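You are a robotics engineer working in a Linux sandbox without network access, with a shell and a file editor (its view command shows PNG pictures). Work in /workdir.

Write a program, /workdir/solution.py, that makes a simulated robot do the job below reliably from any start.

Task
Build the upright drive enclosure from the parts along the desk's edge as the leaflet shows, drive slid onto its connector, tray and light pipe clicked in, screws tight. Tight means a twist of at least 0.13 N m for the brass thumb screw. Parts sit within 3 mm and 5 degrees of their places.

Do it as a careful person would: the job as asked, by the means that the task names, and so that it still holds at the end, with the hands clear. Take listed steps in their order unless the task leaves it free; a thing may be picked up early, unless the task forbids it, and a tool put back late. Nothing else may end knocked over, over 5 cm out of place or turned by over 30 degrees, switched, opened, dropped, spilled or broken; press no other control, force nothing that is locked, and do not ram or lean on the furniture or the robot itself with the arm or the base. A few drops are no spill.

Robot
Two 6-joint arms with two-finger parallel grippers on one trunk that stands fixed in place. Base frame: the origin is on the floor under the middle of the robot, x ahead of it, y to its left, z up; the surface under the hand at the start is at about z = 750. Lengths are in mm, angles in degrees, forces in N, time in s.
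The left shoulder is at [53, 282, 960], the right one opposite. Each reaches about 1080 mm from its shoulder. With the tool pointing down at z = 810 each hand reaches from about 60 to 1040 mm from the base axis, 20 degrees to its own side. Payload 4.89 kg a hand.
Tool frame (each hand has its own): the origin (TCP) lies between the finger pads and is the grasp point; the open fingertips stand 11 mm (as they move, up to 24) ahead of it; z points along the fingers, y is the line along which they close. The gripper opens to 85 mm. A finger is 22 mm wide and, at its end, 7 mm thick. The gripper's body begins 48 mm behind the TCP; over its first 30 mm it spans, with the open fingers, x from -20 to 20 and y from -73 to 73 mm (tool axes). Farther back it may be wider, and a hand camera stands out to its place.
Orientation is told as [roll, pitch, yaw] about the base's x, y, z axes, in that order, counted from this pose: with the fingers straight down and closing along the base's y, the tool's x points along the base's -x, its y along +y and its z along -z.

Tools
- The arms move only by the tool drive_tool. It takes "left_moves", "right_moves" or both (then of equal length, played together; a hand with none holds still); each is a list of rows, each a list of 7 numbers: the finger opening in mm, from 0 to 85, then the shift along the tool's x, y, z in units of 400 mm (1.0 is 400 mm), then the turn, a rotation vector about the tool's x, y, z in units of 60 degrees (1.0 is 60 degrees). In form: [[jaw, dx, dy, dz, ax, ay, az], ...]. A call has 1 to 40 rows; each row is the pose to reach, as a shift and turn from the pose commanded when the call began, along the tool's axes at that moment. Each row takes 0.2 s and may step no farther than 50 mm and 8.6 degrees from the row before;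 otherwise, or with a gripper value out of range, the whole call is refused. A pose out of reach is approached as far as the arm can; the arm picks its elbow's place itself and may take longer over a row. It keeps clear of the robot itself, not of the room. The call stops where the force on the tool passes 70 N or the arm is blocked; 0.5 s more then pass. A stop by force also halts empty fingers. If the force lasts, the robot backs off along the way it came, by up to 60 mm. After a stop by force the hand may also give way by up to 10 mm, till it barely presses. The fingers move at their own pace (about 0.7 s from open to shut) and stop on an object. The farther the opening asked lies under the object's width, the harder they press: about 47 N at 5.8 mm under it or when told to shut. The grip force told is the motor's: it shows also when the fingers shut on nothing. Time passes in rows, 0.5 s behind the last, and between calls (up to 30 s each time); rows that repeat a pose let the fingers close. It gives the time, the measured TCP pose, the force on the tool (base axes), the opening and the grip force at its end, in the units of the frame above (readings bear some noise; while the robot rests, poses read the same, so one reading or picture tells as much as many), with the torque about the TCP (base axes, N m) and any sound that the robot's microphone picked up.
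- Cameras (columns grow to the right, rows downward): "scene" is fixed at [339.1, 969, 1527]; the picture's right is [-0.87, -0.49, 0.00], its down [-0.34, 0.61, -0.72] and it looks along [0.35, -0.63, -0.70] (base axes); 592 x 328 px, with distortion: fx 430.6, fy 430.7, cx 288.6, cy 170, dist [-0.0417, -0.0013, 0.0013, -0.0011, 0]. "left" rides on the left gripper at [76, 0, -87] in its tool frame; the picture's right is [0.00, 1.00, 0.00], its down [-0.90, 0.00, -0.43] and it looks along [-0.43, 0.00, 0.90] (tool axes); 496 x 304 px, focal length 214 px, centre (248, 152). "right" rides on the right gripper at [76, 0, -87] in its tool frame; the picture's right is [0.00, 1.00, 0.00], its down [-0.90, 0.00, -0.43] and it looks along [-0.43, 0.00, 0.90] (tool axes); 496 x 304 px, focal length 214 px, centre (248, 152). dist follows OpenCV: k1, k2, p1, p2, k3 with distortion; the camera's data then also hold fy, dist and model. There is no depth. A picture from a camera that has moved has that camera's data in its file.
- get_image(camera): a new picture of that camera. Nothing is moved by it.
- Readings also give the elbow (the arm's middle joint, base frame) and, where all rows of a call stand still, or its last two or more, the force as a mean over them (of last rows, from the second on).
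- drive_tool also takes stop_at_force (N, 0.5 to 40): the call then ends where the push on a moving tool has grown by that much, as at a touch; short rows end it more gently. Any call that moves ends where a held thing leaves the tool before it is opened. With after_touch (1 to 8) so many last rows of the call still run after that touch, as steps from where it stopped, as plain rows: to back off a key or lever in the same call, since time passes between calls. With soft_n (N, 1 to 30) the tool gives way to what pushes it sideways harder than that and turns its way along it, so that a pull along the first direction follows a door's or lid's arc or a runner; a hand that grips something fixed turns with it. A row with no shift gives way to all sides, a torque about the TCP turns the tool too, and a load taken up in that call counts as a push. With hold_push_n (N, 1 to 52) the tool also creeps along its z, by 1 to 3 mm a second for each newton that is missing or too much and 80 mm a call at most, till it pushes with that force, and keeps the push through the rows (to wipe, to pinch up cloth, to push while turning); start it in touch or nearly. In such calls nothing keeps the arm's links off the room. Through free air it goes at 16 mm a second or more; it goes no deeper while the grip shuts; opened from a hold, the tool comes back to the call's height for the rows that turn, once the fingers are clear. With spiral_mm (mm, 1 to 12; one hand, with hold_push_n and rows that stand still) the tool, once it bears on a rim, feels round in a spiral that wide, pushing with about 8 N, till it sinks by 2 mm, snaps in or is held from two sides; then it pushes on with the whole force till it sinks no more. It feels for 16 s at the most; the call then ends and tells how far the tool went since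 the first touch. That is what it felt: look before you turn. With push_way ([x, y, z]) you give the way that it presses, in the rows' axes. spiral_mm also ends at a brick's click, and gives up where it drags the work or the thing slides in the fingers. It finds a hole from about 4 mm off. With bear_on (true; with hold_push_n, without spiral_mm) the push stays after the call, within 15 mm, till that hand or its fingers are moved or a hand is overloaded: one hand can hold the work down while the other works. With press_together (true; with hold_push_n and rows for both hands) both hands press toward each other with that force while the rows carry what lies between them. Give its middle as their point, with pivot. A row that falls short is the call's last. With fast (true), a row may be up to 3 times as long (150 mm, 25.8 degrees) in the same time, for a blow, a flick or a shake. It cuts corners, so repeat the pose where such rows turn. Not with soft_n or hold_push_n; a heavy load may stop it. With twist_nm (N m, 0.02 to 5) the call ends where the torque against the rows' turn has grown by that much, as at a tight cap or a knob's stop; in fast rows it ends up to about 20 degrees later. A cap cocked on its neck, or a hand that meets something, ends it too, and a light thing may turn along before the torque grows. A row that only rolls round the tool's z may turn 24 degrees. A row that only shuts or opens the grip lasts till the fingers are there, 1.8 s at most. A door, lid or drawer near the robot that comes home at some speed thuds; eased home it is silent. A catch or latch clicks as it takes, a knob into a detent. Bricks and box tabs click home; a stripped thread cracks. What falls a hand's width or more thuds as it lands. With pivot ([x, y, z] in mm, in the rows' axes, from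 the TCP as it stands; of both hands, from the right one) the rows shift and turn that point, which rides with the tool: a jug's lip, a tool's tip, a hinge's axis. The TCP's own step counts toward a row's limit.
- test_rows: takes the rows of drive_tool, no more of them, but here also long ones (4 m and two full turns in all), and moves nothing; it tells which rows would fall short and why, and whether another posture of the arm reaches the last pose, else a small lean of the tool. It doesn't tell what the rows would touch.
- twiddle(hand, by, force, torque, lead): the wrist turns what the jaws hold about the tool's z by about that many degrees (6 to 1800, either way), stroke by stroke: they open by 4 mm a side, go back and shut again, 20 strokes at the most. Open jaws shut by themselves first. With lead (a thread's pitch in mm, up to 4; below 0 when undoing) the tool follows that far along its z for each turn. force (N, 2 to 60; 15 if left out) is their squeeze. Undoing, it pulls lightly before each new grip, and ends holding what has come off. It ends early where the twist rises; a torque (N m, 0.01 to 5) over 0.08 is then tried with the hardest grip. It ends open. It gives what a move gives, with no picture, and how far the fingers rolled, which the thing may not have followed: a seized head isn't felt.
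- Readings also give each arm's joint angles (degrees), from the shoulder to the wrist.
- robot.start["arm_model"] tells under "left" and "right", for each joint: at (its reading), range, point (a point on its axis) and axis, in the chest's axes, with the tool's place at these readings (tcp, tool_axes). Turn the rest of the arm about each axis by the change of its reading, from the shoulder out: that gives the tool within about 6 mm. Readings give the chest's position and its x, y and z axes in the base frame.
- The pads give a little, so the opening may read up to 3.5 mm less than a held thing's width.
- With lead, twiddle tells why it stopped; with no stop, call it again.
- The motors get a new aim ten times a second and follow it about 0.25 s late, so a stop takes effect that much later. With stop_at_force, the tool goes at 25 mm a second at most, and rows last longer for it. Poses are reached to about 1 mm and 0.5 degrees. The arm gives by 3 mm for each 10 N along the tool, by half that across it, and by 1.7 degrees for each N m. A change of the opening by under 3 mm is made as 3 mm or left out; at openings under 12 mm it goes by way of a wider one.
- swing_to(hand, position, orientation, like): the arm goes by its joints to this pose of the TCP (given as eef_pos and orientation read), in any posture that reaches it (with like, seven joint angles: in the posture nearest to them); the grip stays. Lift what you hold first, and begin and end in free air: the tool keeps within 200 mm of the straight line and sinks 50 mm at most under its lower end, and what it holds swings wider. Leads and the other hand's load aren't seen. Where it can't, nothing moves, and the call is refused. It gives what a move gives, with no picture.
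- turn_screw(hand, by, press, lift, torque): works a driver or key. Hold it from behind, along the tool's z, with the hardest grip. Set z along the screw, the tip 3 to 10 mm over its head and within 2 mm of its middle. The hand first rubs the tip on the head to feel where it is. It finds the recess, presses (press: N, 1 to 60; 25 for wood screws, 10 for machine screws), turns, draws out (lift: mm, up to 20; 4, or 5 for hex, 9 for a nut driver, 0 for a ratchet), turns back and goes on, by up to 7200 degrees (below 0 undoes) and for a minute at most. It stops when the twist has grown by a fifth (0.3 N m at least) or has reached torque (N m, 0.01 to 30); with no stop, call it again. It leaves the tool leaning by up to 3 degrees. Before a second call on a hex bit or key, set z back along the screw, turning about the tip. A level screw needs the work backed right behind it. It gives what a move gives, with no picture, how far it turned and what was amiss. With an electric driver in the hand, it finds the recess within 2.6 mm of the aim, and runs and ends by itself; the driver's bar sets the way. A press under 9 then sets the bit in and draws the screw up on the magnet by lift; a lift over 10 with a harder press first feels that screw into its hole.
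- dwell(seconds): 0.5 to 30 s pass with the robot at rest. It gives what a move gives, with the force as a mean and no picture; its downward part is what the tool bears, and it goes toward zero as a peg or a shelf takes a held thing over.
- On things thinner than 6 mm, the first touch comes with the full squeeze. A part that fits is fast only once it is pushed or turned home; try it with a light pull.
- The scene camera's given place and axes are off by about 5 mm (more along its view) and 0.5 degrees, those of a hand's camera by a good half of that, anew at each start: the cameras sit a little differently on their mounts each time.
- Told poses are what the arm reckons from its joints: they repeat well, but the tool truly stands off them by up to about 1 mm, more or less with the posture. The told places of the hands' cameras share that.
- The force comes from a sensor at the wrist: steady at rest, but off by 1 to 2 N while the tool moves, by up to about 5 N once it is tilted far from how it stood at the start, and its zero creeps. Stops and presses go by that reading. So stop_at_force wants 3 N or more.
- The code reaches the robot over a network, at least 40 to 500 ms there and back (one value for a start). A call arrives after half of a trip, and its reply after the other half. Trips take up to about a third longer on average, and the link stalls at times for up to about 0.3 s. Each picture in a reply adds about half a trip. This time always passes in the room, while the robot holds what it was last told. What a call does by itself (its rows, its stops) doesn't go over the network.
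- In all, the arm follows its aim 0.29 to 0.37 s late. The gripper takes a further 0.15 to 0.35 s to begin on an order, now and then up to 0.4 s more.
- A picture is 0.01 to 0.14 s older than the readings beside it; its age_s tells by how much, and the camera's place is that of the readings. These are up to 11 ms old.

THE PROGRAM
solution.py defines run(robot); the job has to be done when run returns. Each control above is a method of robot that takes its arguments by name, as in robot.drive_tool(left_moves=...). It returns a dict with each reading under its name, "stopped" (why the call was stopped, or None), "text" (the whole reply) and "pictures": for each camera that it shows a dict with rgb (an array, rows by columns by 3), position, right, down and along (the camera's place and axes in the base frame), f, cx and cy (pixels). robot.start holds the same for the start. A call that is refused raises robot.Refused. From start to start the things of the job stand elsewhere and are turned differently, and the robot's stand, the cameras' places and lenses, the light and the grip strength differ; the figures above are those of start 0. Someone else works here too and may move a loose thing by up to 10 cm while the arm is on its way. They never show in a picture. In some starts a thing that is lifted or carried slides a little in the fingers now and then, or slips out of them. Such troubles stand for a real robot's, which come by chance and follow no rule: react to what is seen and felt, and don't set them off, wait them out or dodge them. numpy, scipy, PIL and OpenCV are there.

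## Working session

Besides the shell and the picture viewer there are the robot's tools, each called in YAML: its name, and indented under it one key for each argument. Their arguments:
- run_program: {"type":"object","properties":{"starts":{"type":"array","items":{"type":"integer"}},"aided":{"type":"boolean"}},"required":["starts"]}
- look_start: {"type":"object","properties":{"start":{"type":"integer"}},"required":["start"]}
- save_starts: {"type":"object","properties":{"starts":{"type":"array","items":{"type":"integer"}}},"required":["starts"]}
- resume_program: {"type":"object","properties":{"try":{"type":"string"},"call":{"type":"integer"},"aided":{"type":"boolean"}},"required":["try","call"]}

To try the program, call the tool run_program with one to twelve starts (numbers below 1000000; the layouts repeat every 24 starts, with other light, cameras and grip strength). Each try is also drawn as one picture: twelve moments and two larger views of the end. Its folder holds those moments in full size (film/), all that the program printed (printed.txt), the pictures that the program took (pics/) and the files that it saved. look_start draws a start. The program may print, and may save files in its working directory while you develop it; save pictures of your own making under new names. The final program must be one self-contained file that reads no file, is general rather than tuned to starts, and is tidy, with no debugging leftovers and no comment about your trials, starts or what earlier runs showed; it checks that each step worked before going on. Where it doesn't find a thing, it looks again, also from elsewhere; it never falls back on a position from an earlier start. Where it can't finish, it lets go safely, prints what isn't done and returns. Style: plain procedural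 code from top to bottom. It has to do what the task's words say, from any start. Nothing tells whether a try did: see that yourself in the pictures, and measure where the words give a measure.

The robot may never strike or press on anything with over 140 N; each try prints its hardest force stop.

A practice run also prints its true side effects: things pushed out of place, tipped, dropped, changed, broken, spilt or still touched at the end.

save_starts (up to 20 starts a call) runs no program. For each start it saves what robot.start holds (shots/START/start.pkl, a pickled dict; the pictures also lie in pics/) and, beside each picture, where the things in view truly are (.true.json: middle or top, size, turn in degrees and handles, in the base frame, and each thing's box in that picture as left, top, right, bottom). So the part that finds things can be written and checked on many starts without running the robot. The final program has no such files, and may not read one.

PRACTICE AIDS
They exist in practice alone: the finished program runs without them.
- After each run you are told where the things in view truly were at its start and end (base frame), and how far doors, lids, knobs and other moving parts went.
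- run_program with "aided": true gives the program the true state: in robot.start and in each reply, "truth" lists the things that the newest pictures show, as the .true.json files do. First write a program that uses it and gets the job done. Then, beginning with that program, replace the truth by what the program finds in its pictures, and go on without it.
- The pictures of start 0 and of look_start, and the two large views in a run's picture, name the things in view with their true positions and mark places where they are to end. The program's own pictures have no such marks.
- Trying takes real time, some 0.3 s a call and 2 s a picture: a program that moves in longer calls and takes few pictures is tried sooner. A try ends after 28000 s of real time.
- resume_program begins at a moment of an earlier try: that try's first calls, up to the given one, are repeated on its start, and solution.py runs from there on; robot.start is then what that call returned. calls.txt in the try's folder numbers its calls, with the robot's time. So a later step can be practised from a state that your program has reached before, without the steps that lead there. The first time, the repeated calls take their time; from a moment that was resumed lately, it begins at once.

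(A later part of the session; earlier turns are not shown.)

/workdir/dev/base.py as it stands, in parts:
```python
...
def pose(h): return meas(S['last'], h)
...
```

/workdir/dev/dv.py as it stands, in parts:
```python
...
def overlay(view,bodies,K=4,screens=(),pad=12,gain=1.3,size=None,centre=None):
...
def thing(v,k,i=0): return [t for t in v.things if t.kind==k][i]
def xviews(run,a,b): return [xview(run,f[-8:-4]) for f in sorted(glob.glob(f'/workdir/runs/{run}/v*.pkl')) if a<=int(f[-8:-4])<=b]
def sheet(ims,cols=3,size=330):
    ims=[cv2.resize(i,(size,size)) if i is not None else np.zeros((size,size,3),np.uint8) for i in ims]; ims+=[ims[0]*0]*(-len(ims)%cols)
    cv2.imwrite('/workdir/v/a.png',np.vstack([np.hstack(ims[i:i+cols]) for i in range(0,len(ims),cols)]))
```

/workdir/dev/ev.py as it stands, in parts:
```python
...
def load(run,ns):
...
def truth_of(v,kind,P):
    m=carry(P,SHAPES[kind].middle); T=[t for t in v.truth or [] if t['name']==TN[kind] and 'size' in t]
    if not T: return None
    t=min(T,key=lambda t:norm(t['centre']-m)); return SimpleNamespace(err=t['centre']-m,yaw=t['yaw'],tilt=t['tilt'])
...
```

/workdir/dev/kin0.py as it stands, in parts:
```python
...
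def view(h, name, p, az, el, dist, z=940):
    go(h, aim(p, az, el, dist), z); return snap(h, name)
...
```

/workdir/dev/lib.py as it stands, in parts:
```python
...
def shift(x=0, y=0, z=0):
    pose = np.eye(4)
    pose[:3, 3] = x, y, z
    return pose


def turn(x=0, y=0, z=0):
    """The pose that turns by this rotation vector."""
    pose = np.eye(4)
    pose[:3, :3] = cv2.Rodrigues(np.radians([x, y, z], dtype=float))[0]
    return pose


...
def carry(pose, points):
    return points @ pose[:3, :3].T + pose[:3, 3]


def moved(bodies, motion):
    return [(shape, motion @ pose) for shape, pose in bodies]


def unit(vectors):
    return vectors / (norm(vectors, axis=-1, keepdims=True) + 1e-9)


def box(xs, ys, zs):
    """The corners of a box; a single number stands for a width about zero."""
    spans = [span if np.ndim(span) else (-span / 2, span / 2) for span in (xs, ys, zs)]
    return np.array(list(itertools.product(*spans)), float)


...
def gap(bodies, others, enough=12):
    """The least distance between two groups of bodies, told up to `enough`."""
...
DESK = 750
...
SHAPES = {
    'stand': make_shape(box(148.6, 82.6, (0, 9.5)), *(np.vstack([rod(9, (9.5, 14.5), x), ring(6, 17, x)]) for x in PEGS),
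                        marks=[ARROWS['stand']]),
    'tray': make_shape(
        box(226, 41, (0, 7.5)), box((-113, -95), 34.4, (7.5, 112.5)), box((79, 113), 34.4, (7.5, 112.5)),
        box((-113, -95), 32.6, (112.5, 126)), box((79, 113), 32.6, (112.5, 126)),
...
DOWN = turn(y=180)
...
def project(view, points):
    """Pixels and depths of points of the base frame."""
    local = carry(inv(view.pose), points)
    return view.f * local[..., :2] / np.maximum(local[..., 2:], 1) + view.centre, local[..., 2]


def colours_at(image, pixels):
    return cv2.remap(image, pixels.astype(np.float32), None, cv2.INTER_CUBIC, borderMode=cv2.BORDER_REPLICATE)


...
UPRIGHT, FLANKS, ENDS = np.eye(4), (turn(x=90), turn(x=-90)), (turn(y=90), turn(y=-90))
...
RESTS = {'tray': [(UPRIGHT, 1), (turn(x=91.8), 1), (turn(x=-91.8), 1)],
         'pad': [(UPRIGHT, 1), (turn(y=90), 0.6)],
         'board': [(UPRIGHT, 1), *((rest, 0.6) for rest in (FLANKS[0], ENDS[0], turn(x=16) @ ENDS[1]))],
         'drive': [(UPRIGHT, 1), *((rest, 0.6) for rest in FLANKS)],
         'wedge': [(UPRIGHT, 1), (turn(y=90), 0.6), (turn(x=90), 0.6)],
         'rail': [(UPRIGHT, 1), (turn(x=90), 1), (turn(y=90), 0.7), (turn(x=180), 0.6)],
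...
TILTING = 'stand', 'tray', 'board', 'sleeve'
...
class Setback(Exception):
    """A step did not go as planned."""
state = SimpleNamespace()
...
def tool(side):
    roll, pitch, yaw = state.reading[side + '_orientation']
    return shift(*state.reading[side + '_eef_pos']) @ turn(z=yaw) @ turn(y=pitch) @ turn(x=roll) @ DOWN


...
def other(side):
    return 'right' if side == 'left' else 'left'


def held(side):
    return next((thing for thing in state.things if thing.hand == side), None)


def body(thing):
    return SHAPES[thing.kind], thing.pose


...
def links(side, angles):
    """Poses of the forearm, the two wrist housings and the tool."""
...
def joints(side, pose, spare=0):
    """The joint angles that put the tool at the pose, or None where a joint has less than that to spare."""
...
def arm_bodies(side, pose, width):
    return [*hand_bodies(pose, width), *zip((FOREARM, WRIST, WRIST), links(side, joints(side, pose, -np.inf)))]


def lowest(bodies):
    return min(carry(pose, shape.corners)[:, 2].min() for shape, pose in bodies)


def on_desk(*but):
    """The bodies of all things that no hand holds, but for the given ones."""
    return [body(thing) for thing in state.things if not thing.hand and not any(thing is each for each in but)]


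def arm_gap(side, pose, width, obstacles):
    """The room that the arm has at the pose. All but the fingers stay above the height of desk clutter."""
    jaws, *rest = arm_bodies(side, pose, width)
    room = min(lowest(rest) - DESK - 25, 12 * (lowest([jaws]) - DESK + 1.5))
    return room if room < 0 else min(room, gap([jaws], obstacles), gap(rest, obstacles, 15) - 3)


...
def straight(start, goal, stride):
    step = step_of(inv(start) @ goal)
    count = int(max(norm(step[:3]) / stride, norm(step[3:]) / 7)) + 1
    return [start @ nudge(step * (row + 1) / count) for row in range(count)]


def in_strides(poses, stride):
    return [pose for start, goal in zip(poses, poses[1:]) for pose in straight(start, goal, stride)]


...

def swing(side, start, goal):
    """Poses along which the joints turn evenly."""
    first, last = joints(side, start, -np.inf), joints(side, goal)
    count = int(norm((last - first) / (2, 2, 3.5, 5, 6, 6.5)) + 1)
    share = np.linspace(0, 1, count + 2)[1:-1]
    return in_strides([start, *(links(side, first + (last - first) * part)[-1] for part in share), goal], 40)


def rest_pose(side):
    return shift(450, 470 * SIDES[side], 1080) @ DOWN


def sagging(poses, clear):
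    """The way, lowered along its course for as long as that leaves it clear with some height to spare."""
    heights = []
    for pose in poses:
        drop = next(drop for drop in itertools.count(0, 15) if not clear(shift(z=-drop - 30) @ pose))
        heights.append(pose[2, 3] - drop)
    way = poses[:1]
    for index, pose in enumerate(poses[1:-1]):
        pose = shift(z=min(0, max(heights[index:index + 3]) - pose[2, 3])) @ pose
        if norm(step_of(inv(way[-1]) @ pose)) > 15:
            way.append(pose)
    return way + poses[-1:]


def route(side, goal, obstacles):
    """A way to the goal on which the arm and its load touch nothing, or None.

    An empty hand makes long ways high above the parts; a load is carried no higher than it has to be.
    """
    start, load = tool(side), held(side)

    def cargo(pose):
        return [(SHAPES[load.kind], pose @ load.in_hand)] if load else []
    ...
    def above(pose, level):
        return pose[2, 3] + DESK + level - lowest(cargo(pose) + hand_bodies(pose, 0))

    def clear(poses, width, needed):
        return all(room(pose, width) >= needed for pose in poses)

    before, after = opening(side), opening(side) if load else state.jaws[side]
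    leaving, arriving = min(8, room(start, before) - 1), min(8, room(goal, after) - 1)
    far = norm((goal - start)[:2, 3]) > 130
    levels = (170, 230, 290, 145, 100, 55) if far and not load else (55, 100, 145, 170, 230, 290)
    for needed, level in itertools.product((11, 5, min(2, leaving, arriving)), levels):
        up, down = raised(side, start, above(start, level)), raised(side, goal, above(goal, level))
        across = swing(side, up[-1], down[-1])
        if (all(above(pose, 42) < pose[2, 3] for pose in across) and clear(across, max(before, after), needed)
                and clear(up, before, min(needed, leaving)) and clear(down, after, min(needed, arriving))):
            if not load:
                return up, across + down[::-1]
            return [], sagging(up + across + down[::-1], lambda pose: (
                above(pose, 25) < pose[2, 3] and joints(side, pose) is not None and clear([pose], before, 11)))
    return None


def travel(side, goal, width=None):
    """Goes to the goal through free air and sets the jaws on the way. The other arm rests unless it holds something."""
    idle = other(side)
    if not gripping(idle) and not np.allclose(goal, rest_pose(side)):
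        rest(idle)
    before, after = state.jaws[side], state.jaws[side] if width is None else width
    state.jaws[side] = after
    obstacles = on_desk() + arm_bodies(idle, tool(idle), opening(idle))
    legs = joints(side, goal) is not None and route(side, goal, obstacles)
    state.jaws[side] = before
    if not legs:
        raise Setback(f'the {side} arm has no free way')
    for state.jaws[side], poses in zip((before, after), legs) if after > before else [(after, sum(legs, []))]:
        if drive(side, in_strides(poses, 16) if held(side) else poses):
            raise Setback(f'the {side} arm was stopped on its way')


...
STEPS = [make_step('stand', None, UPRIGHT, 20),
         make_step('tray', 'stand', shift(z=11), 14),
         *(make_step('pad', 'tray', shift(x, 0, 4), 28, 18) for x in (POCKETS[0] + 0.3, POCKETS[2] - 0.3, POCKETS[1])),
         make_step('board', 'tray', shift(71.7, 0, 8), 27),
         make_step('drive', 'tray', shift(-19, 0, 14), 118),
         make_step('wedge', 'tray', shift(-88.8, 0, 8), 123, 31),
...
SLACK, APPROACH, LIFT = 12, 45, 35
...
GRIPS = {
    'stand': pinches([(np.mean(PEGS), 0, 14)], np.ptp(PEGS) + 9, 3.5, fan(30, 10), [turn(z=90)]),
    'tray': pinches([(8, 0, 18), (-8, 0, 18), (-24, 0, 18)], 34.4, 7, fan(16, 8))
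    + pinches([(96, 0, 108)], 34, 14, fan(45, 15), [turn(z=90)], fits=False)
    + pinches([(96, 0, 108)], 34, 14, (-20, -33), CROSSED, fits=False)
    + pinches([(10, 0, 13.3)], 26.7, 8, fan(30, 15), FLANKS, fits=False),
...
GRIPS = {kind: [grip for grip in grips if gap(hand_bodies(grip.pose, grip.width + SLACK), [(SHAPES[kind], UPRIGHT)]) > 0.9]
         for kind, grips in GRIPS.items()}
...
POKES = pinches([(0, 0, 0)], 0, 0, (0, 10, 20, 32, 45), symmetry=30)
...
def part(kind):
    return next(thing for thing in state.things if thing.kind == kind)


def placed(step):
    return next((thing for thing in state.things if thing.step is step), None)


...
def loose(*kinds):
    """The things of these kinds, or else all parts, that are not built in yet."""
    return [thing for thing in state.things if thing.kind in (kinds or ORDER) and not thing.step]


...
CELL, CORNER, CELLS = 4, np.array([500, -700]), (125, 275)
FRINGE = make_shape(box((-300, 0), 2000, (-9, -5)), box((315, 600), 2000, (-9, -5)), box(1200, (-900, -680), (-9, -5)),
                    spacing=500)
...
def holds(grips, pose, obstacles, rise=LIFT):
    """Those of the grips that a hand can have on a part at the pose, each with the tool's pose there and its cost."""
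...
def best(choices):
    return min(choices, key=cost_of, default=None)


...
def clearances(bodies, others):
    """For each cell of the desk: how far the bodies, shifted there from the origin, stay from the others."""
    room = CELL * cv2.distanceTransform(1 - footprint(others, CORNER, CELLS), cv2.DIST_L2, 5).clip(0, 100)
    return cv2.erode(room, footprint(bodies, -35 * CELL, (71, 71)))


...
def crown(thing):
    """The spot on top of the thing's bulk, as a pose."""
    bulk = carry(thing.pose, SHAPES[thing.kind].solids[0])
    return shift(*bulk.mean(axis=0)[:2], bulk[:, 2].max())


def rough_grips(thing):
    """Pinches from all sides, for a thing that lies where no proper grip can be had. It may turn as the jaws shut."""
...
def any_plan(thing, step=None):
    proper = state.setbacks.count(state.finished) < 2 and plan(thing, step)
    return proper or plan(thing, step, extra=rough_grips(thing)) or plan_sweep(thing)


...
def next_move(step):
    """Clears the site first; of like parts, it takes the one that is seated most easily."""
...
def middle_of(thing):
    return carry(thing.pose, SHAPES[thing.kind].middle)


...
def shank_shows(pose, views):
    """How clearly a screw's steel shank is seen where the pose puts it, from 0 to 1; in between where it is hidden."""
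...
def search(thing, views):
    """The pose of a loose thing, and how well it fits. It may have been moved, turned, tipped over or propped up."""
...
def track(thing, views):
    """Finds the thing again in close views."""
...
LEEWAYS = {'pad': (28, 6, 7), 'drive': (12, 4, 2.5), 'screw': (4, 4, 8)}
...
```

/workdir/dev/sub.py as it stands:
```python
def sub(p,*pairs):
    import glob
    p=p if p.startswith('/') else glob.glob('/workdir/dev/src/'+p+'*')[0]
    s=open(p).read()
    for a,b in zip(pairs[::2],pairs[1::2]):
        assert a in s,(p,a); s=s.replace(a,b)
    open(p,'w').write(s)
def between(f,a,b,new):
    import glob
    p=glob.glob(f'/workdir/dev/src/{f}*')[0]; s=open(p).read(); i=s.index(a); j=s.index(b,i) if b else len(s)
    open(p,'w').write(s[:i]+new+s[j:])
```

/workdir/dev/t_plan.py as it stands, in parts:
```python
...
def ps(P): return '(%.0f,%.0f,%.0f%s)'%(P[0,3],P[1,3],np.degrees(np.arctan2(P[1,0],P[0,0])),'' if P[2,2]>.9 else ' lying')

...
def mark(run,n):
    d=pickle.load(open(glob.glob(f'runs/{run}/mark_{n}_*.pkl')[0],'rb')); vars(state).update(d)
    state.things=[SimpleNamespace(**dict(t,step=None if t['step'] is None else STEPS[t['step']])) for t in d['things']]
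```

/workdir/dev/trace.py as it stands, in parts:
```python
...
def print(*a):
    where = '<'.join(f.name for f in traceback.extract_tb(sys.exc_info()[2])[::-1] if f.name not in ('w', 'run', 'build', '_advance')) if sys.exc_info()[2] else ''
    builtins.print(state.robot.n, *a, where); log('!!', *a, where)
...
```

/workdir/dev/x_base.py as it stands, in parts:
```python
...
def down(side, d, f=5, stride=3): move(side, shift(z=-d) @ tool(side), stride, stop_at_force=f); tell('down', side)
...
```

View /workdir/v/a.png

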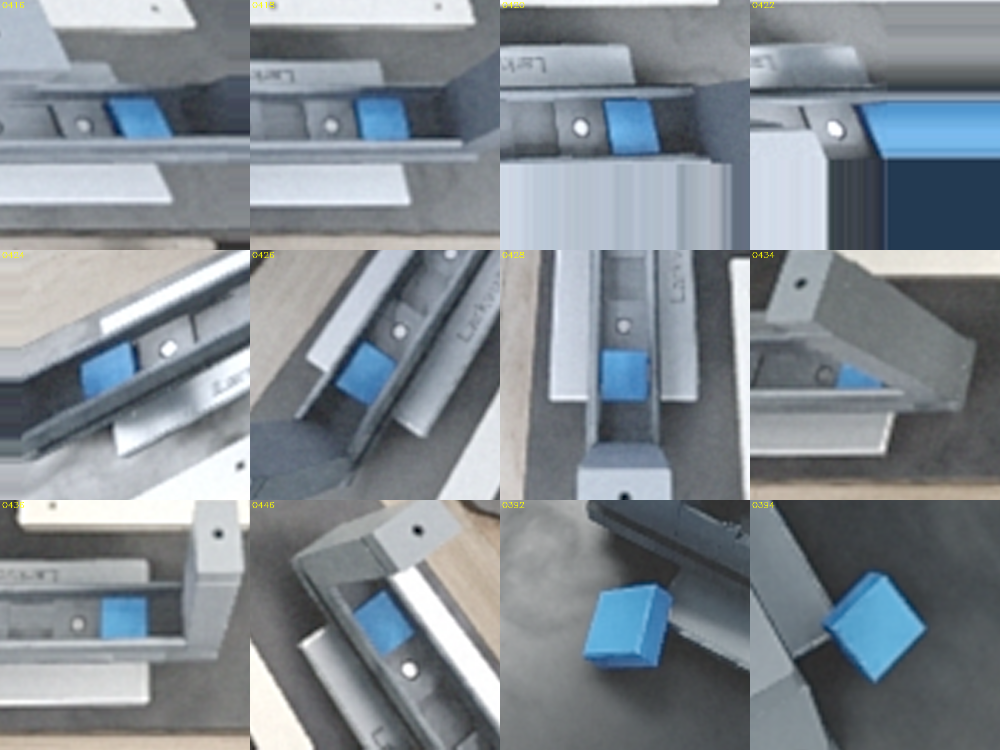

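```bash
cd /workdir; cat > dev/t_route.py <<'E'
from t_plan import *
import re
def setpose(side,P,w):
    r=Rotation.from_matrix((P@inv(DOWN))[:3,:3]).as_euler('xyz',degrees=True)
    state.reading={**state.reading,side+'_eef_pos':P[:3,3],side+'_orientation':r,side+'_gripper_width':w}
def way(run,n,kind):
    mark(run,n); step=STEPS[state.finished]; state.spare=6
    if placed(step): return
    t,h=next_move(step); state.spare=3; side=h.side
    if not h.width: return
    at=best(holds([h],t.pose,on_desk(t))).at; setpose(side,shift(z=LIFT)@at,h.width); setpose(other(side),rest_pose(other(side)),85)
    t.hand=side; t.in_hand=inv(h.pose); state.jaws[side]=0
    goal=shift(z=25 if h.spot is not None else step.entry+6-step.drop)@h.at; t0=time.time()
    r=route(side,goal,on_desk()+arm_bodies(other(side),tool(other(side)),85))
    if not r: print(run,n,t.kind,'NO ROUTE'); return
    P=sum(r,[]); B=[[(SHAPES[t.kind],p@t.in_hand)] for p in P]; d=np.cumsum([0]+[norm((a[0][1]-b[0][1])[:2,3]) for a,b in zip(B,B[1:])])
    Q=in_strides(P,16); H=[lowest([(SHAPES[t.kind],p@t.in_hand)])-DESK for p in Q]
    room=min(min(gap([(SHAPES[t.kind],p@t.in_hand)],on_desk()),arm_gap(side,p,h.width,on_desk())) for p in Q)
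    print(run[-2:],n,t.kind,'rows',len(Q),'mean %d room %.1f %.1fs'%(np.mean(H),room,time.time()-t0),*('%d:%d'%(x,lowest(b)-DESK) for x,b in list(zip(d,B))[:14*(len(sys.argv)>3)]))
for run in sys.argv[1].split(','):
  for f in sorted(glob.glob(f'runs/{run}/mark_*.pkl'),key=lambda f:int(f.split('_')[-2])):
    n,k=f[:-4].split('_')[-2:]
    if re.match(sys.argv[2],k):
        try: way(run,int(n),k)
        except Setback as e: print(n,e)
E
dev/py dev/t_route.py 044_start63,040_start26 'pad|board|screw|pipe|wedge' v
```

```text
63 150 pad rows 30 mean 123 room 11.3 0.3s 0:34 0:49 9:80 18:95 27:110 36:125 55:140 65:170 84:170 103:170 122:170 141:170 151:70 151:48
63 209 pad rows 30 mean 123 room 11.0 0.2s 0:35 0:80 9:95 18:110 27:125 45:140 54:170 73:170 92:170 110:170 129:170 139:70 139:48
63 259 pad rows 63 mean 93 room 11.3 0.4s 0:35 0:50 21:49 42:49 63:49 84:64 106:79 127:79 149:79 170:94 192:94 213:94 235:94 257:49
63 353 pad rows 44 mean 63 room 11.3 0.2s 0:35 0:54 24:54 48:54 72:54 96:54 120:54 144:54 168:54 192:54 216:54 239:54 263:54 287:54
409 the pad offers no hold
495 the pad offers no hold
536 the pad offers no hold
26 142 sleeve rows 38 mean 41 room 12.0 0.1s 0:33 15:40 32:40 48:40 64:40 81:40 97:40 114:40 131:40 148:40 165:40 183:40 200:40 218:40
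26 166 pad rows 43 mean 107 room 11.3 0.3s 0:34 0:56 20:49 40:49 60:49 81:64 101:79 121:79 142:94 162:94 182:109 202:169 223:169 243:169
26 228 pad rows 48 mean 63 room 11.3 0.2s 0:34 0:54 19:54 39:54 58:54 77:54 97:54 116:54 135:54 154:54 173:54 193:54 212:54 231:54
26 300 pad rows 44 mean 68 room 11.3 0.2s 0:34 0:54 23:54 46:40 69:40 92:40 115:40 137:40 160:40 183:70 205:100 228:100 250:100 272:100
26 365 pad rows 50 mean 84 room 11.3 0.3s 0:33 16:41 33:41 50:42 67:42 84:42 101:42 117:43 134:148 151:148 168:148 185:148 202:103 219:103
26 433 pad rows 39 mean 71 room 11.3 0.2s 0:33 0:55 21:54 42:40 63:40 84:40 105:41 126:56 147:101 167:101 188:101 209:86 230:85 250:85
26 516 drive rows 107 mean 95 room 12.0 0.5s 0:38 0:59 24:57 47:58 71:148 95:149 119:149 142:75 166:61 189:48 213:153 236:154 259:155 282:155
26 546 pad rows 31 mean 46 room 12.0 0.1s 0:34 0:54 11:51 23:48 34:45 45:43 57:42 69:43 83:45 97:48 111:53 116:39 116:25
26 565 pad rows 25 mean 68 room 11.3 0.2s 0:35 0:55 24:40 48:41 73:56 85:71 110:71 135:71 147:100 172:100 196:85 209:70 209:47
26 618 board rows 48 mean 113 room 0.8 0.2s 0:37 0:59 14:141 44:141 59:141 74:141 89:52 104:52 120:52 135:52 151:52 167:96 183:171 199:171
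26 717 wedge rows 37 mean 99 room 11.0 0.4s 0:37 0:59 13:52 41:54 69:56 98:57 127:57 156:57 171:57 187:57 202:57 217:57 233:71 248:71
26 826 screw rows 25 mean 119 room 11.8 0.4s 0:33 0:56 0:71 13:73 27:89 42:91 49:106 64:107 79:123 94:123 102:153 118:153 134:152 151:152
26 864 screw rows 31 mean 94 room 11.6 0.2s 0:33 0:55 18:54 37:42 55:42 73:43 92:43 110:74 128:119 146:149 165:149 183:150 201:150 218:150
26 913 pipe rows 12 mean 42 room 12.0 0.1s 0:35 0:54 15:55 23:40 38:40 53:40 61:25
26 939 pipe rows 32 mean 127 room 11.0 0.6s 0:35 0:53 14:52 28:51 42:115 54:126 61:139 73:152 85:151 97:152 109:155 121:175 134:175 147:174
```

```bash
cd /workdir; cat > /tmp/e.py <<'E'
import sys; sys.path.insert(0,'/workdir/dev')
from sub import sub, between
between('50','def swing','def rest_pose','''def swing(side, start, goal, bulge):
    """Poses along which the joints turn evenly, but for a bulge to one side."""
    first, last = joints(side, start, -np.inf), joints(side, goal)
    count = int(norm((last - first) / (2, 2, 3.5, 5, 6, 6.5)) + abs(bulge) / 25 + 1)
    aside = bulge * unit(np.cross((0, 0, 1), (goal - start)[:3, 3]))
    between = [shift(*aside * np.sin(np.pi * share) ** 0.5) @ links(side, first + (last - first) * share)[-1]
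               for share in np.linspace(0, 1, count + 2)[1:-1]]
    return in_strides([start, *between, goal], 40)


''')
sub('50','itertools.count(0, 15) if not clear(shift(z=-drop - 30) @ pose)','itertools.count(0, 10) if not clear(shift(z=-drop - 22) @ pose)',
'def route(side, goal, obstacles):','def route(side, goal, obstacles, bulge):',
'''        across = swing(side, up[-1], down[-1])
        if (all(above(pose, 42) < pose[2, 3] for pose in across) and clear(across, max(before, after), needed)
''','''        across = swing(side, up[-1], down[-1], bulge)
        if (all(aloft(pose, 42) for pose in across[1:]) and clear(across, max(before, after), needed)
''',
'''lambda pose: (
                above(pose, 25) < pose[2, 3] and joints(side, pose) is not None and clear([pose], before, 11)))
    return None
''','''lambda pose: aloft(pose, 20) and clear([pose], before, 11))
    return None


def peril(load, poses):
    """How much is at stake along a way: the longer, the higher and the nearer to the desk's edge or clutter, the more."""
    places = [pose @ load.in_hand for pose in in_strides(poses, 16)]
    return sum((lowest([(SHAPES[load.kind], place)]) - DESK) ** 1.5
               / np.clip(min(place[0, 3] - state.front, state.front + 360 - place[0, 3]) + 20, 5, 120) for place in places)
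''',
'''    def clear(poses, width, needed):''','''    def aloft(pose, level):
        return above(pose, level) < pose[2, 3] and joints(side, pose) is not None

    def clear(poses, width, needed):''',
'''    legs = joints(side, goal) is not None and route(side, goal, obstacles)
    state.jaws[side] = before
    if not legs:
        raise Setback(f'the {side} arm has no free way')
''','''    bulges = () if joints(side, goal) is None else (0, 60, -60, 130, -130) if held(side) else (0,)
    ways = [way for bulge in bulges if (way := route(side, goal, obstacles, bulge))]
    state.jaws[side] = before
    if not ways:
        raise Setback(f'the {side} arm has no free way')
    legs = min(ways, key=lambda way: peril(held(side), way[1]) if held(side) else 0)
''')
sub('/workdir/dev/t_route.py',"r=route(side,goal,on_desk()+arm_bodies(other(side),tool(other(side)),85))",
"R={b:w for b in (0,60,-60,130,-130) if (w:=route(side,goal,on_desk()+arm_bodies(other(side),tool(other(side)),85),b))}; bb=min(R,key=lambda b:peril(t,R[b][1]),default=None); r=R.get(bb)",
"'rows',len(Q),","bb,'%.2f'%(peril(t,P)/peril(t,R[0][1])) if 0 in R else '','rows',len(Q),")
E
dev/py /tmp/e.py; dev/py dev/t_route.py 044_start63,040_start26 '.'
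```

```text
63 33 pad 60 0.73 rows 41 mean 49 room 12.0 1.0s
63 51 pad 0 1.00 rows 45 mean 74 room 12.0 1.3s
63 72 stand 0 1.00 rows 19 mean 34 room 12.0 1.0s
63 102 tray 0 1.00 rows 29 mean 41 room 12.0 0.9s
63 150 pad -130 0.59 rows 44 mean 76 room 9.0 1.5s
63 209 pad -130 0.52 rows 42 mean 74 room 9.3 1.4s
63 259 pad -60 0.82 rows 65 mean 69 room 11.3 1.9s
63 353 pad 0 1.00 rows 40 mean 52 room 11.3 1.3s
409 the pad offers no hold
495 the pad offers no hold
536 the pad offers no hold
26 33 rail 60 0.64 rows 41 mean 47 room 12.0 1.3s
26 53 stand 0 1.00 rows 19 mean 44 room 12.0 1.0s
26 83 tray 0 1.00 rows 31 mean 41 room 12.0 1.4s
26 107 tray -60 0.42 rows 57 mean 46 room 9.5 1.4s
26 142 sleeve -60 0.67 rows 25 mean 35 room 12.0 0.7s
26 166 pad 130 0.51 rows 45 mean 63 room 9.5 1.5s
26 228 pad 0 1.00 rows 46 mean 51 room 11.3 1.6s
26 300 pad 0 1.00 rows 40 mean 65 room 11.3 1.3s
26 365 pad -60 0.92 rows 38 mean 84 room 11.3 1.3s
26 433 pad 0 1.00 rows 36 mean 64 room 11.3 1.6s
26 516 drive 0 1.00 rows 108 mean 88 room 12.0 2.6s
26 546 pad 0 1.00 rows 29 mean 36 room 12.0 0.9s
26 565 pad 0 1.00 rows 20 mean 66 room 11.3 1.6s
26 618 board -60 0.73 rows 49 mean 95 room 0.8 2.3s
26 656 drive 0 1.00 rows 66 mean 82 room 12.0 2.0s
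26 717 wedge -60 0.71 rows 42 mean 67 room 11.0 2.6s
26 763 rail 0 1.00 rows 54 mean 84 room 12.0 2.3s
26 797 sleeve -60 0.99 rows 30 mean 82 room 2.9 2.6s
26 826 screw -60 0.72 rows 31 mean 80 room 11.0 1.5s
26 864 screw -60 0.93 rows 31 mean 85 room 11.8 0.7s
26 913 pipe 0 1.00 rows 11 mean 39 room 12.0 0.5s
26 939 pipe -60 0.95 rows 35 mean 113 room 11.0 2.6s
```

```bash
cd /workdir; cat > /tmp/e.py <<'E'
import sys; sys.path.insert(0,'/workdir/dev')
from sub import sub, between
sub('50','''    def aloft(pose, level):
        return above(pose, level) < pose[2, 3] and joints(side, pose) is not None
''','''    def aloft(pose, level, spare=0):
        return above(pose, level) < pose[2, 3] and joints(side, pose, spare) is not None
''','''(all(aloft(pose, 42) for pose in across[1:]) and clear(across, max(before, after), needed)
''','''(all(aloft(pose, 42, 3 if bulge else -np.inf) for pose in across)
                and clear(across, max(before, after), needed)
''','itertools.product((11, 5, min(2, leaving, arriving)), levels)','itertools.product([11] if bulge else [11, 5, min(2, leaving, arriving)], levels)')
sub('40',"'pad': [(UPRIGHT, 1), (turn(y=90), 0.6)],","'pad': [(UPRIGHT, 1), (turn(y=90), 0.6), (turn(y=28), 0.3), (turn(y=50), 0.3)],",
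'''def likeness(''','''def sway(kind, pose):
    """By how much the tilt of a part that seems to lie so is open."""
    return 6 if kind == 'pad' and abs(pose[2, :3]).max() < 0.97 else 0.1 + (kind in TILTING)


def likeness(''','tilt = 0.1 + (kind in TILTING)','tilt = sway(kind, pose)')
sub('70','tilt = 0.1 + (thing.kind in TILTING and not thing.step)','tilt = 0.1 if thing.step else sway(thing.kind, guess)',
"for rest, _ in RESTS[kind]] if kind == 'screw' else []","for rest, _ in RESTS[kind]] if kind in ('screw', 'pad') else []")
E
dev/py /tmp/e.py; cat > /tmp/a.py <<'E'
from ev import *
import t_plan
run='044_start49'
for n in 390,394,432:
    t_plan.mark(run,394)
    ns=[int(v.name) for v in xviews(run,380,n)][-2:]; V=load(run,ns)
    t=min(loose('pad'),key=lambda t:norm(t.pose[:2,3]-V[-1].tool[:2,3])); t0=time.time(); P,m=search(t,V); print(ps(P),m,truth_of(V[-1],'pad',P),time.time()-t0)
    t.pose=P; state.spare=6
    try: u,h=any_plan(t,STEPS[state.finished]); print(u.kind,h.width,h.play,h.at[:3,2])
    except Setback as e: print(e)
E
dev/py /tmp/a.py; dev/lg 044_start56 410 600 'MOVE|!!|FORCED|track|misfit' | cut -c1-170
```

```text
(877.7 -170.3 755.8) x [ 0.2 -0.7 -0.6] z [ 0.1 -0.6  0.8] 0.6653507209989935 namespace(err=array([ 0.75, -0.56,  2.32]), yaw=106.0, tilt=140) 5.705531358718872
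the pad offers no hold
(878.0 -170.0 756.5) x [ 0.2 -0.7 -0.6] z [ 0.1 -0.6  0.8] 0.6584349978929878 namespace(err=array([ 0.39, -0.84,  1.68]), yaw=106.0, tilt=140) 8.745845079421997
the pad offers no hold
(877.9 -170.2 755.4) x [ 0.2 -0.7 -0.6] z [ 0.1 -0.6  0.8] 0.6740951928016957 namespace(err=array([ 0.44, -0.72,  2.71]), yaw=106.0, tilt=140) 8.5093994140625
the pad offers no hold
411 track tray 0.62 moved [-3.9 -0.5 -0.4 -0. -0. -0. ] (863.4 -2.4 760.3 yaw -90.6 up [-0.1 0. ]) TRUE-mid [-0.3 -0.6 -0.3] yaw -91 tilt 0
416 track wedge 0.76 moved [ 0.5 -0.4 0.6 0. -0. -179.6] (732.6 -144.5 753.9 yaw -92.7 up [-0. 0.]) TRUE-mid [-0.6 -0.5 0.1] yaw -93 tilt 0
422 FORCED DROP wedge
424 !! Setback: something has slipped from the left hand. drive<travel<fit_in<advance<advance<<genexpr>
469 track wedge 0.40 moved [ 34.5 -25.4 17.9 12.1 121. 120.7] (762.3 -98.1 767.6 yaw 76.3 up [-0. 90.]) TRUE-mid [-11.8 9.4 27.4] yaw -91 tilt 41
474 track wedge 0.40 moved [ 60. 109.8 49.6 -89.5 10.7 10.7] (824.7 -51.6 877.4 yaw 89.9 up [-0. 0.]) TRUE-mid [ -23.7 -49.5 -134.4] yaw -91 tilt 41
479 track wedge 0.43 moved [0. 0. 0. 0. 0. 0.] (824.7 -51.6 877.4 yaw 89.9 up [-0. 0.]) TRUE-mid [ -23.7 -49.5 -134.4] yaw -91 tilt 41
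486 track pipe 0.73 moved [-0.2 -0.3 -0.1 -0.2 0. 0. ] (802.3 -145.7 756.3 yaw -36.4 up [-90. -0.]) TRUE-mid [ 0.1 -0.1 0.7] yaw -127 tilt 90
486 MOVE wedge : wedge (824.7 -51.6 877.4 yaw 89.9 up [-0. 0.]) left z [-0.5 0. -0.9] at [ 6.6 0. 117.4] 
493 track tray 0.58 moved [-0.4 0.9 0.8 0.2 0. -0.1] (863.7 -2.4 760.5 yaw -90.6 up [-0.1 0.2]) TRUE-mid [-0.5 -0.6 -0.5] yaw -91 tilt 0
497 track wedge 0.44 moved [0. 0. 0. 0. 0. 0.] (824.7 -51.6 877.4 yaw 89.9 up [-0. 0.]) TRUE-mid [ -23.7 -49.5 -134.4] yaw -91 tilt 41
497 !! Setback: the wedge is not where it was. track<track<inspect<pick_up<advance<advance<<genexpr>
535 track wedge 0.38 moved [ 0. -0. 0. -0. 0. -0.] (980.1 -254.8 876.7 yaw -0.2 up [-0. -0.]) TRUE-mid [-179.1 153.8 -133.7] yaw -91 tilt 41
535 MOVE wedge : wedge (980.1 -254.8 876.7 yaw -0.2 up [-0. -0.]) right z [-0.7 0. -0.7] at [ 9.3 0. 115.8] 
539 track tray 0.69 moved [ 0.3 0. -0.2 -0.1 -0.1 -0. ] (863.1 -3.1 759.4 yaw -90.6 up [0. 0.]) TRUE-mid [-0. 0. 0.6] yaw -91 tilt 0
544 track wedge 0.44 moved [ 0. -0. 0. -0. 0. -0.] (980.1 -254.8 876.7 yaw -0.2 up [-0. -0.]) TRUE-mid [-179.1 153.8 -133.7] yaw -91 tilt 41
544 !! Setback: the wedge is not where it was. track<track<inspect<pick_up<advance<advance<<genexpr>
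582 track wedge 0.33 moved [-0. 0. 0. -0. 0. 0.] (825.0 -102.0 752.4 yaw 68.9 up [0. 0.]) TRUE-mid [-24. 1. -9.4] yaw -91 tilt 41
582 MOVE wedge : wedge (825.0 -102.0 752.4 yaw 68.9 up [0. 0.]) right z [-0. 0.7 -0.7] at [ 0. -17.1 103.5] -> (860.0 -272.0 750.0 yaw 150.0 up [0. 0.])
586 track wedge 0.33 moved [-0. 0. 0. -0. 0. 0.] (825.0 -102.0 752.4 yaw 68.9 up [0. 0.]) TRUE-mid [-24. 1. -9.4] yaw -91 tilt 41
586 !! Setback: the wedge is not where it was. track<track<inspect<pick_up<advance<advance<<genexpr>
588 !! Not fitted: wedge rail sleeve screw screw pipe. 
```

```bash
cd /workdir; cat > /tmp/a.py <<'E'
from ev import *
import t_plan, collections
run='044_start49'
t_plan.mark(run,394)
ns=[int(v.name) for v in xviews(run,380,394)][-2:]; V=load(run,ns)
t=min(loose('pad'),key=lambda t:norm(t.pose[:2,3]-V[-1].tool[:2,3])); track(t,V); state.spare=6
print(ps(t.pose),lowest([body(t)]),truth_of(V[-1],'pad',t.pose), carry(inv(part('tray').pose),middle_of(t)))
print([(u.kind,round(g)) for u in state.things if u is not t and (g:=gap([body(u)],[body(t)],100))<100])
G=rough_grips(t); print(len(G)); C=collections.Counter()
for g in G:
    at=t.pose@g.pose; P=at,at@shift(z=-APPROACH),shift(z=LIFT)@at
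    if any(joints(g.side,p,6) is None for p in P): C['reach']+=1; continue
    if arm_gap(g.side,at,g.width+SLACK,[])<.4: C['desk']+=1; continue
    C[tuple(u.kind for u in state.things if u is not t and min(arm_gap(g.side,p,g.width+SLACK,[body(u)]) for p in P)<.4)]+=1
print(C)
S=list(holds(G,t.pose,on_desk(t))); print(len(S), len(list(holds(GRIPS['pad'],t.pose,on_desk(t)))))
sheet([overlay(v,[body(t)],pad=40,centre=middle_of(t)) for v in V],2)
E
dev/py /tmp/a.py
```

```text
(878.0 -170.0 756.3) x [ 0.2 -0.7 -0.6] z [ 0.1 -0.6  0.8] 748.0689156438609 namespace(err=array([ 0.43, -0.83,  1.92]), yaw=106.0, tilt=140) [78.75 49.31  0.95]
[('tray', 11), ('wedge', 98), ('parts holder', 71), ('stand', 1)]
1680
Counter({'reach': 1063, ('tray',): 491, 'desk': 96, ('tray', 'wedge'): 19, ('tray', 'drive'): 7, ('sleeve', 'tray', 'drive'): 3, ('sleeve', 'tray'): 1})
0 0
```

```bash
cd /workdir; cat > /tmp/e.py <<'E'
import sys; sys.path.insert(0,'/workdir/dev')
from sub import sub, between
sub('60','crown(thing)[2, 3] - 2.5, 3)[:3]','crown(thing)[2, 3] - 2.5, 3)[:6]')
sub('70','''def likeliest(''','''def colourless(kind, pose, views):
    """Whether a part of a bright colour shows nothing of it where the pose puts it."""
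    if kind not in ('pad', 'wedge', 'rail', 'screw'):
        return False
    bulk = carry(pose, SHAPES[kind].solids[0])
    spots = bulk[bulk[:, 2] > bulk[:, 2].max() - 14].mean(axis=0) + box(4, 4, (-2, 0))[None]
    return all(likeness(colours_at(view.rgb, project(view, spots)[0]), SHAPES[kind].colour).mean() < 0.15 for view in views)


def likeliest(''',
'''        shank = thing.kind == 'screw' and shank_shows(pose, views)
        return (match - chance) * edges + 0.12 * (usual + shank) - 0.05 * sunk''',
'''        looks = (thing.kind == 'screw' and shank_shows(pose, views)) - 3 * colourless(thing.kind, pose, views)
        return (match - chance) * edges + 0.12 * (usual + looks) - 0.05 * sunk''',
'''    if match < (0.24 if faint else 0.33) or lowest([(SHAPES[thing.kind], pose)]) < DESK - 4:
''','''    sunken = lowest([(SHAPES[thing.kind], pose)]) < DESK - 4
    if match < (0.24 if faint else 0.33) or sunken or colourless(thing.kind, pose, views):
''',
'''    return motion @ guess, match


def lookalikes''','''    return motion @ guess, match * (0.5 if colourless(thing.kind, motion @ guess, views) else 1)


def lookalikes''')
sub('70','''        looks = (thing.kind == 'screw' and shank_shows(pose, views)) - 3 * colourless(thing.kind, pose, views)
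        return (match - chance) * edges + 0.12 * (usual + looks) - 0.05 * sunk''','''        shank = thing.kind == 'screw' and shank_shows(pose, views)
        return (match - chance) * edges + 0.12 * (usual + shank) - 0.05 * sunk''')
sub('80','''    if match < 0.3 or (abs(error[:3]) > LEEWAYS.get(thing.kind, (4, 4, 2.5))).any():
''','''    astray = (abs(error[:3]) > LEEWAYS.get(thing.kind, (4, 4, 2.5))).any()
    if match < 0.3 or astray or colourless(thing.kind, motion @ thing.pose, views):
''')
E
dev/py /tmp/e.py; cat >> /tmp/a.py <<'E'
t0=time.time()
try: u,h=any_plan(t,STEPS[state.finished]); print(u.kind,h.width,h.play,h.at[:3,2],h.at[:3,3],ps(h.spot),time.time()-t0)
except Setback as e: print(e)
E
dev/py /tmp/a.py | tail -1; dev/lg 044_start65 760 960 'MOVE|!!|FORCED|track pipe' | cut -c1-170; echo; dev/lg 044_start57 480 770 'MOVE|!!|FORCED' | cut -c1-150; dev/lg 044_start68 620 640 'MOVE|!!|FORCED|travel'
```

```text
the pad offers no hold
768 track pipe 0.59 moved [-0.8 0. 0.1 0.1 0. 0. ] (757.5 -528.7 756.4 yaw -87.6 up [-90. 0.]) TRUE-mid [-0.1 -0.4 -0.4] yaw -73 tilt 90
776 FORCED DROP pipe
778 !! Setback: something has slipped from the right hand. drive<travel<fit_in<advance<advance<<genexpr>
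820 track pipe 0.48 moved [ 2.6 -2.7 11.1 175.9 -7.2 -12.3] (743.7 -98.0 775.0 yaw -167.0 up [ -4.1 -12.6]) 
824 track pipe 0.49 moved [ 0.8 -2.5 0.5 -8.6 -26.2 -116.8] (743.5 -100.7 775.0 yaw -47.0 up [ -4.1 -12.6]) 
824 !! Setback: the pipe offers no hold. plan_sweep<any_plan<next_move<advance<advance<<genexpr>
863 track pipe 0.57 moved [ 0.6 -0.3 -0. -2.1 -6.6 -29.2] (744.1 -100.9 775.0 yaw -17.0 up [ -4.1 -12.6]) 
863 !! Setback: the pipe offers no hold. plan_sweep<any_plan<next_move<advance<advance<<genexpr>
902 track pipe 0.53 moved [ 0.2 0.3 -0. -0.2 0. -0. ] (766.6 -266.1 755.9 yaw 149.7 up [-90. -0.]) TRUE-mid [-0.3 -0.4 0.1] yaw -139 tilt 90
902 MOVE pipe : pipe (766.6 -266.1 755.9 yaw 149.7 up [-90. -0.]) right z [1. 0. 0.] at [-21. 5. 11.8] -> (855.0 21.7 756.5 yaw 120.0 up [-90. 0.])
906 track pipe 0.54 moved [ 0.2 0.1 -0.1 0.1 -0. -0. ] (766.6 -266.0 755.7 yaw -61.9 up [-90. -0.]) TRUE-mid [-0.3 -0.5 0.3] yaw -139 tilt 90
927 MOVE pipe : pipe (855.0 21.7 756.5 yaw 120.0 up [-90. -0.]) left z [-0.7 0. -0.7] at [19.8 0. 19. ] 
939 track pipe 0.78 moved [ 0.4 0.8 -0.3 -1.2 -0. -0. ] (854.5 21.1 756.1 yaw 111.1 up [-90. -0.]) TRUE-mid [ 0.5 -0.4 -0.1] yaw 31 tilt 90

483 !! Setback: the drive does not go onto its connector. connect<finish<advance<advance<<genexpr>
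560 MOVE wedge : wedge (662.0 -229.9 753.5 yaw 90.1 up [ 0. -0.]) right z [ 0. 0. -1.] at [ -0. 0. 115.1] 
580 FORCED DROP wedge
582 !! Setback: something has slipped from the right hand. drive<travel<fit_in<advance<advance<<genexpr>
628 MOVE wedge : wedge (760.9 -129.6 755.4 yaw -17.8 up [-90. -0.]) right z [1. 0. 0.] at [-20.4 -0. 52. ] -> (796.0 -88.0 755.5 yaw -90.0 up [-90. 0.
655 MOVE wedge : wedge (796.0 -88.0 755.5 yaw -90.0 up [-90. -0.]) right z [-0.7 0. -0.7] at [ 21.3 0. 103.3] 
699 !! Setback: the wedge does not go in. sink<fit_in<advance<advance<<genexpr>
740 MOVE wedge : wedge (792.0 -124.0 750.0 yaw 180.0 up [-0. 0.]) right z [ 0. 0. -1.] at [ -0. 0. 115.1] 
767 MOVE rail : rail (676.8 39.1 759.5 yaw 99.3 up [0. 0.]) left z [ 0. 0. -1.] at [30. 0. 27.5] 
620 . inspect>travel>g l 40 [748.0 51.4 925.5] [26.7 -13.8 -93.1] F [1.6 -2.2 1.7] w 85.3
621 . inspect>travel>g l 3 [748.6 52.0 861.1] [27.2 -13.6 -93.6] F [2.2 -2.3 2.1] w 85.3
623 . inspect>travel>g l 23 [757.4 46.3 919.4] [7.4 13.3 -178.8] F [1.0 -0.6 1.0] w 85.3
625 . inspect>travel>g l 40 [712.1 163.7 947.7] [-14.1 -4.2 52.5] F [1.4 -1.6 1.6] w 85.3
626 . inspect>travel>g l 9 [702.1 181.1 913.7] [-14.3 5.1 89.5] F [1.0 -1.2 1.3] w 85.3
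628 . inspect>travel>g l 40 [702.0 181.0 913.4] [11.7 9.5 -148.8] F [0.6 -1.4 1.0] w 85.3
630 . grasp>travel>g l 15 [717.1 175.5 892.9] [-0.3 0.0 -97.8] F [-0.6 0.8 0.6] w 37.9
636 FORCED DROP drive
637 . fit_in>travel>g l 19 [775.7 78.2 996.7] [-0.1 0.3 -86.4] F [-1.5 0.6 -0.8] w 35.6
638 . fit_in>travel>g l 3 [775.6 78.1 997.0] [-0.2 0.0 -86.3] F [-2.0 -0.2 1.7] w 26.0
638 !! Setback: the left arm was stopped on its way. travel<fit_in<advance<advance<<genexpr>
640 . put_down>travel>g l 16 [665.3 -3.7 868.4] [0.3 -0.3 -89.8] F [0.0 1.4 -0.4] w 26.0
```

```bash
cd /workdir; W=150 dev/lg 044_start57 440 560 'connect>press|misfit|track tray' | sed 's/finish>//; s/connect>press>g//'; W=150 dev/lg 044_start57 672 699 | sed 's/fit_in>//' | head -18
```

```text
450 track tray 0.78 moved [ 0.1 0.2 -0.3 0.1 -0.1 0.1] (780.5 74.5 760.6 yaw 61.7 up [0. 0.1]) TRUE-mid [-0.5 -0.5 -0.6] yaw 62 tilt 0
450 misfit drive [-0.7 -0.6 -0.4 0.1 0.1 -0.1] ['.66' '.66'] [-0.7 -0.6 -0.4 0.1 0.1 -0.1] 0.66 TRUE-mid [ 0.4 -0.7 -0.4] yaw 152 tilt 90
467 .  r 10 hold=8 [752.0 19.7 862.8] [0.1 0.1 61.8] F [-3.9 -4.5 3.0] w 26.0
468 .  r 10 hold=8 [752.5 20.1 862.9] [0.2 0.2 61.8] F [-5.5 -7.0 2.0] w 26.0
469 .  r 10 hold=12 [752.3 20.3 862.9] [0.1 0.2 61.7] F [-6.8 -10.8 4.3] w 26.0
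470 .  r 10 hold=17 [753.2 21.7 862.9] [0.1 0.1 61.7] F [-8.4 -13.9 6.1] w 26.0
471 .  r 10 hold=22 [754.0 23.2 863.1] [0.1 0.2 61.7] F [-9.9 -16.1 6.4] w 26.0
472 .  r 10 hold=27 [754.7 23.8 863.0] [0.2 0.1 61.7] F [-14.0 -21.5 9.9] w 26.0
473 .  r 10 hold=33 [755.5 26.2 863.1] [0.0 0.2 61.7] F [-14.9 -26.3 12.1] w 26.0
474 .  r 10 hold=39 [756.6 27.8 863.2] [0.1 0.2 61.7] F [-20.2 -31.1 14.7] w 26.0
475 .  r 10 hold=45 [757.7 29.8 862.9] [-0.1 0.0 61.8] F [-19.3 -34.2 16.6] w 26.0
476 .  r 10 hold=52 [760.3 33.9 862.2] [0.0 0.2 61.8] F [-24.1 -38.5 15.7] w 26.0
477 .  r 10 hold=52 [762.6 38.0 860.5] [0.1 -0.1 61.9] F [-23.7 -39.3 17.2] w 26.0
478 .  r 8 hold=1 [760.6 37.1 859.6] [-0.3 -2.0 61.8] F [1.6 -2.7 3.8] w 26.0
479 .  r 8 hold=1 [760.3 36.9 859.6] [-0.3 -2.0 61.9] F [1.6 -1.6 3.7] w 26.0
532 track tray 0.72 moved [-1.8 -0.7 0.8 -0.1 0.1 0.1] (782.5 76.2 760.5 yaw 62.0 up [-0.1 -0.2]) TRUE-mid [-0.4 -0.3 -0.5] yaw 62 tilt 0
532 misfit drive [ 1.8 0.6 -0.1 -0.1 -0.2 0. ] ['.68' '.69'] [ 1.9 0.6 -0.1 -0.4 -0.3 0. ] 0.69 TRUE-mid [ 0.4 1.7 -0.3] yaw 152 tilt 90
546 .  r 10 hold=8 [754.4 24.2 863.7] [-0.4 0.4 62.3] F [-3.4 -6.9 1.4] w 26.0
547 .  r 10 hold=8 [754.4 24.2 863.7] [-0.4 0.4 62.3] F [-2.9 -7.1 1.0] w 26.0
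548 .  r 10 hold=12 [754.3 24.4 863.8] [-0.4 0.4 62.3] F [-5.6 -11.2 4.1] w 26.0
549 .  r 10 hold=17 [755.6 25.9 863.7] [-0.4 0.5 62.3] F [-7.5 -13.9 4.4] w 26.0
550 .  r 10 hold=22 [756.3 26.7 863.9] [-0.3 0.6 62.3] F [-11.3 -17.3 7.1] w 26.0
551 .  r 10 hold=27 [757.7 28.3 863.8] [-0.3 0.7 62.4] F [-12.4 -22.2 8.2] w 26.0
552 .  r 10 hold=33 [759.0 30.7 863.5] [-0.2 0.8 62.1] F [-15.7 -27.2 9.0] w 26.0
553 .  r 10 hold=39 [760.0 32.0 863.6] [-0.3 0.8 62.2] F [-17.1 -32.4 11.2] w 26.0
554 .  r 10 hold=45 [762.4 36.0 863.6] [-0.2 0.6 62.4] F [-22.2 -37.5 11.8] w 26.0 heard: snap
555 .  r 8 hold=1 [759.5 33.1 863.6] [-0.4 -1.0 62.0] F [0.6 -4.7 5.2] w 26.0
556 .  r 8 hold=1 [758.6 32.1 863.7] [-0.3 -1.1 62.0] F [0.2 -2.4 4.2] w 26.0
672 . grasp>settle>g r 1 [802.0 -190.2 776.2] [0.0 45.1 -84.0] F [1.4 0.3 2.2] w 35.5
673 . grasp>settle>g r 1 [801.4 -191.1 776.1] [0.0 45.1 -84.0] F [1.2 0.2 2.1] w 35.5
674 . grasp>settle>g r 1 [800.9 -189.8 777.2] [0.0 45.0 -84.0] F [1.4 -0.1 3.6] w 35.5
675 . grasp>settle>g r 1 [801.8 -190.4 776.2] [0.0 45.0 -84.0] F [1.8 0.0 3.8] w 35.5
676 . grasp>set_jaws>g r 4 [801.8 -190.4 776.1] [0.0 45.1 -84.0] F [1.5 0.0 4.2] w 24.0
677 . <genexpr>>pick_up>g r 8 [802.2 -190.3 811.6] [0.0 45.0 -84.0] F [0.7 -1.3 3.1] w 24.0
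678 . travel>g r 39 [731.8 -18.1 1000.2] [0.2 -44.8 62.0] F [0.9 -1.9 3.0] w 24.0
679 inhand wedge [-0.1 -2.4 0.8 0. 0. 0.1] 0.83 [-0.2 0.1 0.2 -0. -0. 0. ] 0.78 moved [ 0. 0. -0. 0. 0. 0.] TRUE-mid [ 0.6 -0.4 0.3] yaw 62 tilt 0
679 confirm tray True [ 0.5 -0.3 0.1 0. -0.1 -0.2] 0.73 [ 0.5 -0.7 0.5 0. -0. -0.3] 0.74 [-0. 0. -0. 0.1 0.1 0. ] 0.59
680 . line_up>settle>g r 2 [732.8 -18.7 994.6] [0.3 -44.7 61.9] F [0.5 -2.1 2.6] w 24.0
681 . line_up>settle>g r 1 [732.8 -18.6 995.7] [0.2 -44.7 61.9] F [-0.3 -2.7 2.5] w 24.0
682 . line_up>settle>g r 1 [732.7 -18.6 994.6] [0.3 -44.7 61.9] F [0.3 -2.7 2.5] w 24.0
683 . line_up>settle>g r 1 [733.4 -17.6 995.7] [0.2 -44.7 61.9] F [0.2 -2.5 1.8] w 24.0
684 . line_up>settle>g r 1 [732.8 -18.8 994.6] [0.2 -44.7 61.9] F [0.3 -2.3 2.0] w 24.0
685 . line_up>settle>g r 1 [732.9 -18.8 994.6] [0.2 -44.7 61.9] F [0.1 -2.0 1.9] w 24.0
686 . line_up>settle>g r 1 [732.8 -18.8 995.3] [0.2 -44.7 61.9] F [-0.4 -2.0 1.9] w 24.0
687 . sink>feel>g r 37 [733.1 -18.4 911.3] [0.2 -44.8 62.0] F [0.1 -1.7 3.6] w 24.0 stop 37: force
688 inhand wedge [ 0.5 -0.7 0.5 0. -0. -0.3] 0.74 [-0. 0. -0. 0.1 0.1 0. ] 0.59 moved [0. 0. 0. 0. 0. 0.] TRUE-mid [ 0.3 -0.1 0.2] yaw 62 tilt 0
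```

```bash
cd /workdir; sed -i '/^G=rough/,$d' /tmp/a.py; cat >> /tmp/a.py <<'E'
pickle.dump(t.pose,open('/tmp/p49.pkl','wb'))
obstacles, middle = on_desk(t), crown(t)[:2, 3]
outline = carry(t.pose, SHAPES[t.kind].points)[:, :2] - middle
room = clearances(moved([body(t)], shift(*-middle)), [*obstacles, (FRINGE, shift(state.front))]); print(state.front, crown(t)[:3,3])
for heading in range(0,360,20):
    way, aside = turn(z=heading)[:2, :2].T; out=[]
    for length in 35,70,105:
        path = straight(UPRIGHT, shift(*length * way), 10)
        out.append('%d/%.0f'%(room[tuple(((middle + length * way - CORNER) // CELL).astype(int).clip(0, np.subtract(CELLS, 1)))],min(gap(moved([body(t)], each), obstacles) for each in path)))
    rear = middle + way * ((outline[abs(outline @ aside) < 14] @ way).min() - 15)
    print(heading,*out,[len(list(holds(POKES,shift(*rear,h),on_desk()))) for h in (751,757,763,766)])
E
dev/py /tmp/a.py | tail -19
```

```text
669 [ 878.57 -173.17  772.09]
0 24/3 20/3 0/4 [0, 0, 0, 0]
20 20/3 24/3 0/3 [0, 0, 0, 0]
40 16/2 36/2 12/2 [0, 0, 0, 0]
60 8/-0 24/-0 40/-0 [0, 0, 0, 0]
80 0/-2 0/-2 8/-2 [3, 3, 3, 4]
100 0/-5 0/-5 0/-5 [3, 5, 5, 6]
120 0/-5 0/-5 0/-5 [3, 5, 5, 7]
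140 0/-5 0/-5 0/-5 [3, 5, 6, 7]
160 0/-5 0/-5 0/-10 [6, 6, 4, 5]
180 0/-5 0/-5 0/-10 [5, 5, 5, 6]
200 0/-5 0/-5 0/-10 [6, 6, 4, 4]
220 0/-5 0/-5 0/-5 [8, 8, 8, 6]
240 0/-3 12/-4 28/-4 [6, 6, 6, 6]
260 8/5 25/5 59/5 [2, 2, 4, 6]
280 20/5 36/5 70/5 [0, 0, 3, 5]
300 28/5 51/5 40/5 [0, 0, 3, 6]
320 25/4 36/4 12/4 [0, 0, 0, 0]
340 23/3 24/3 0/3 [0, 0, 0, 0]
```

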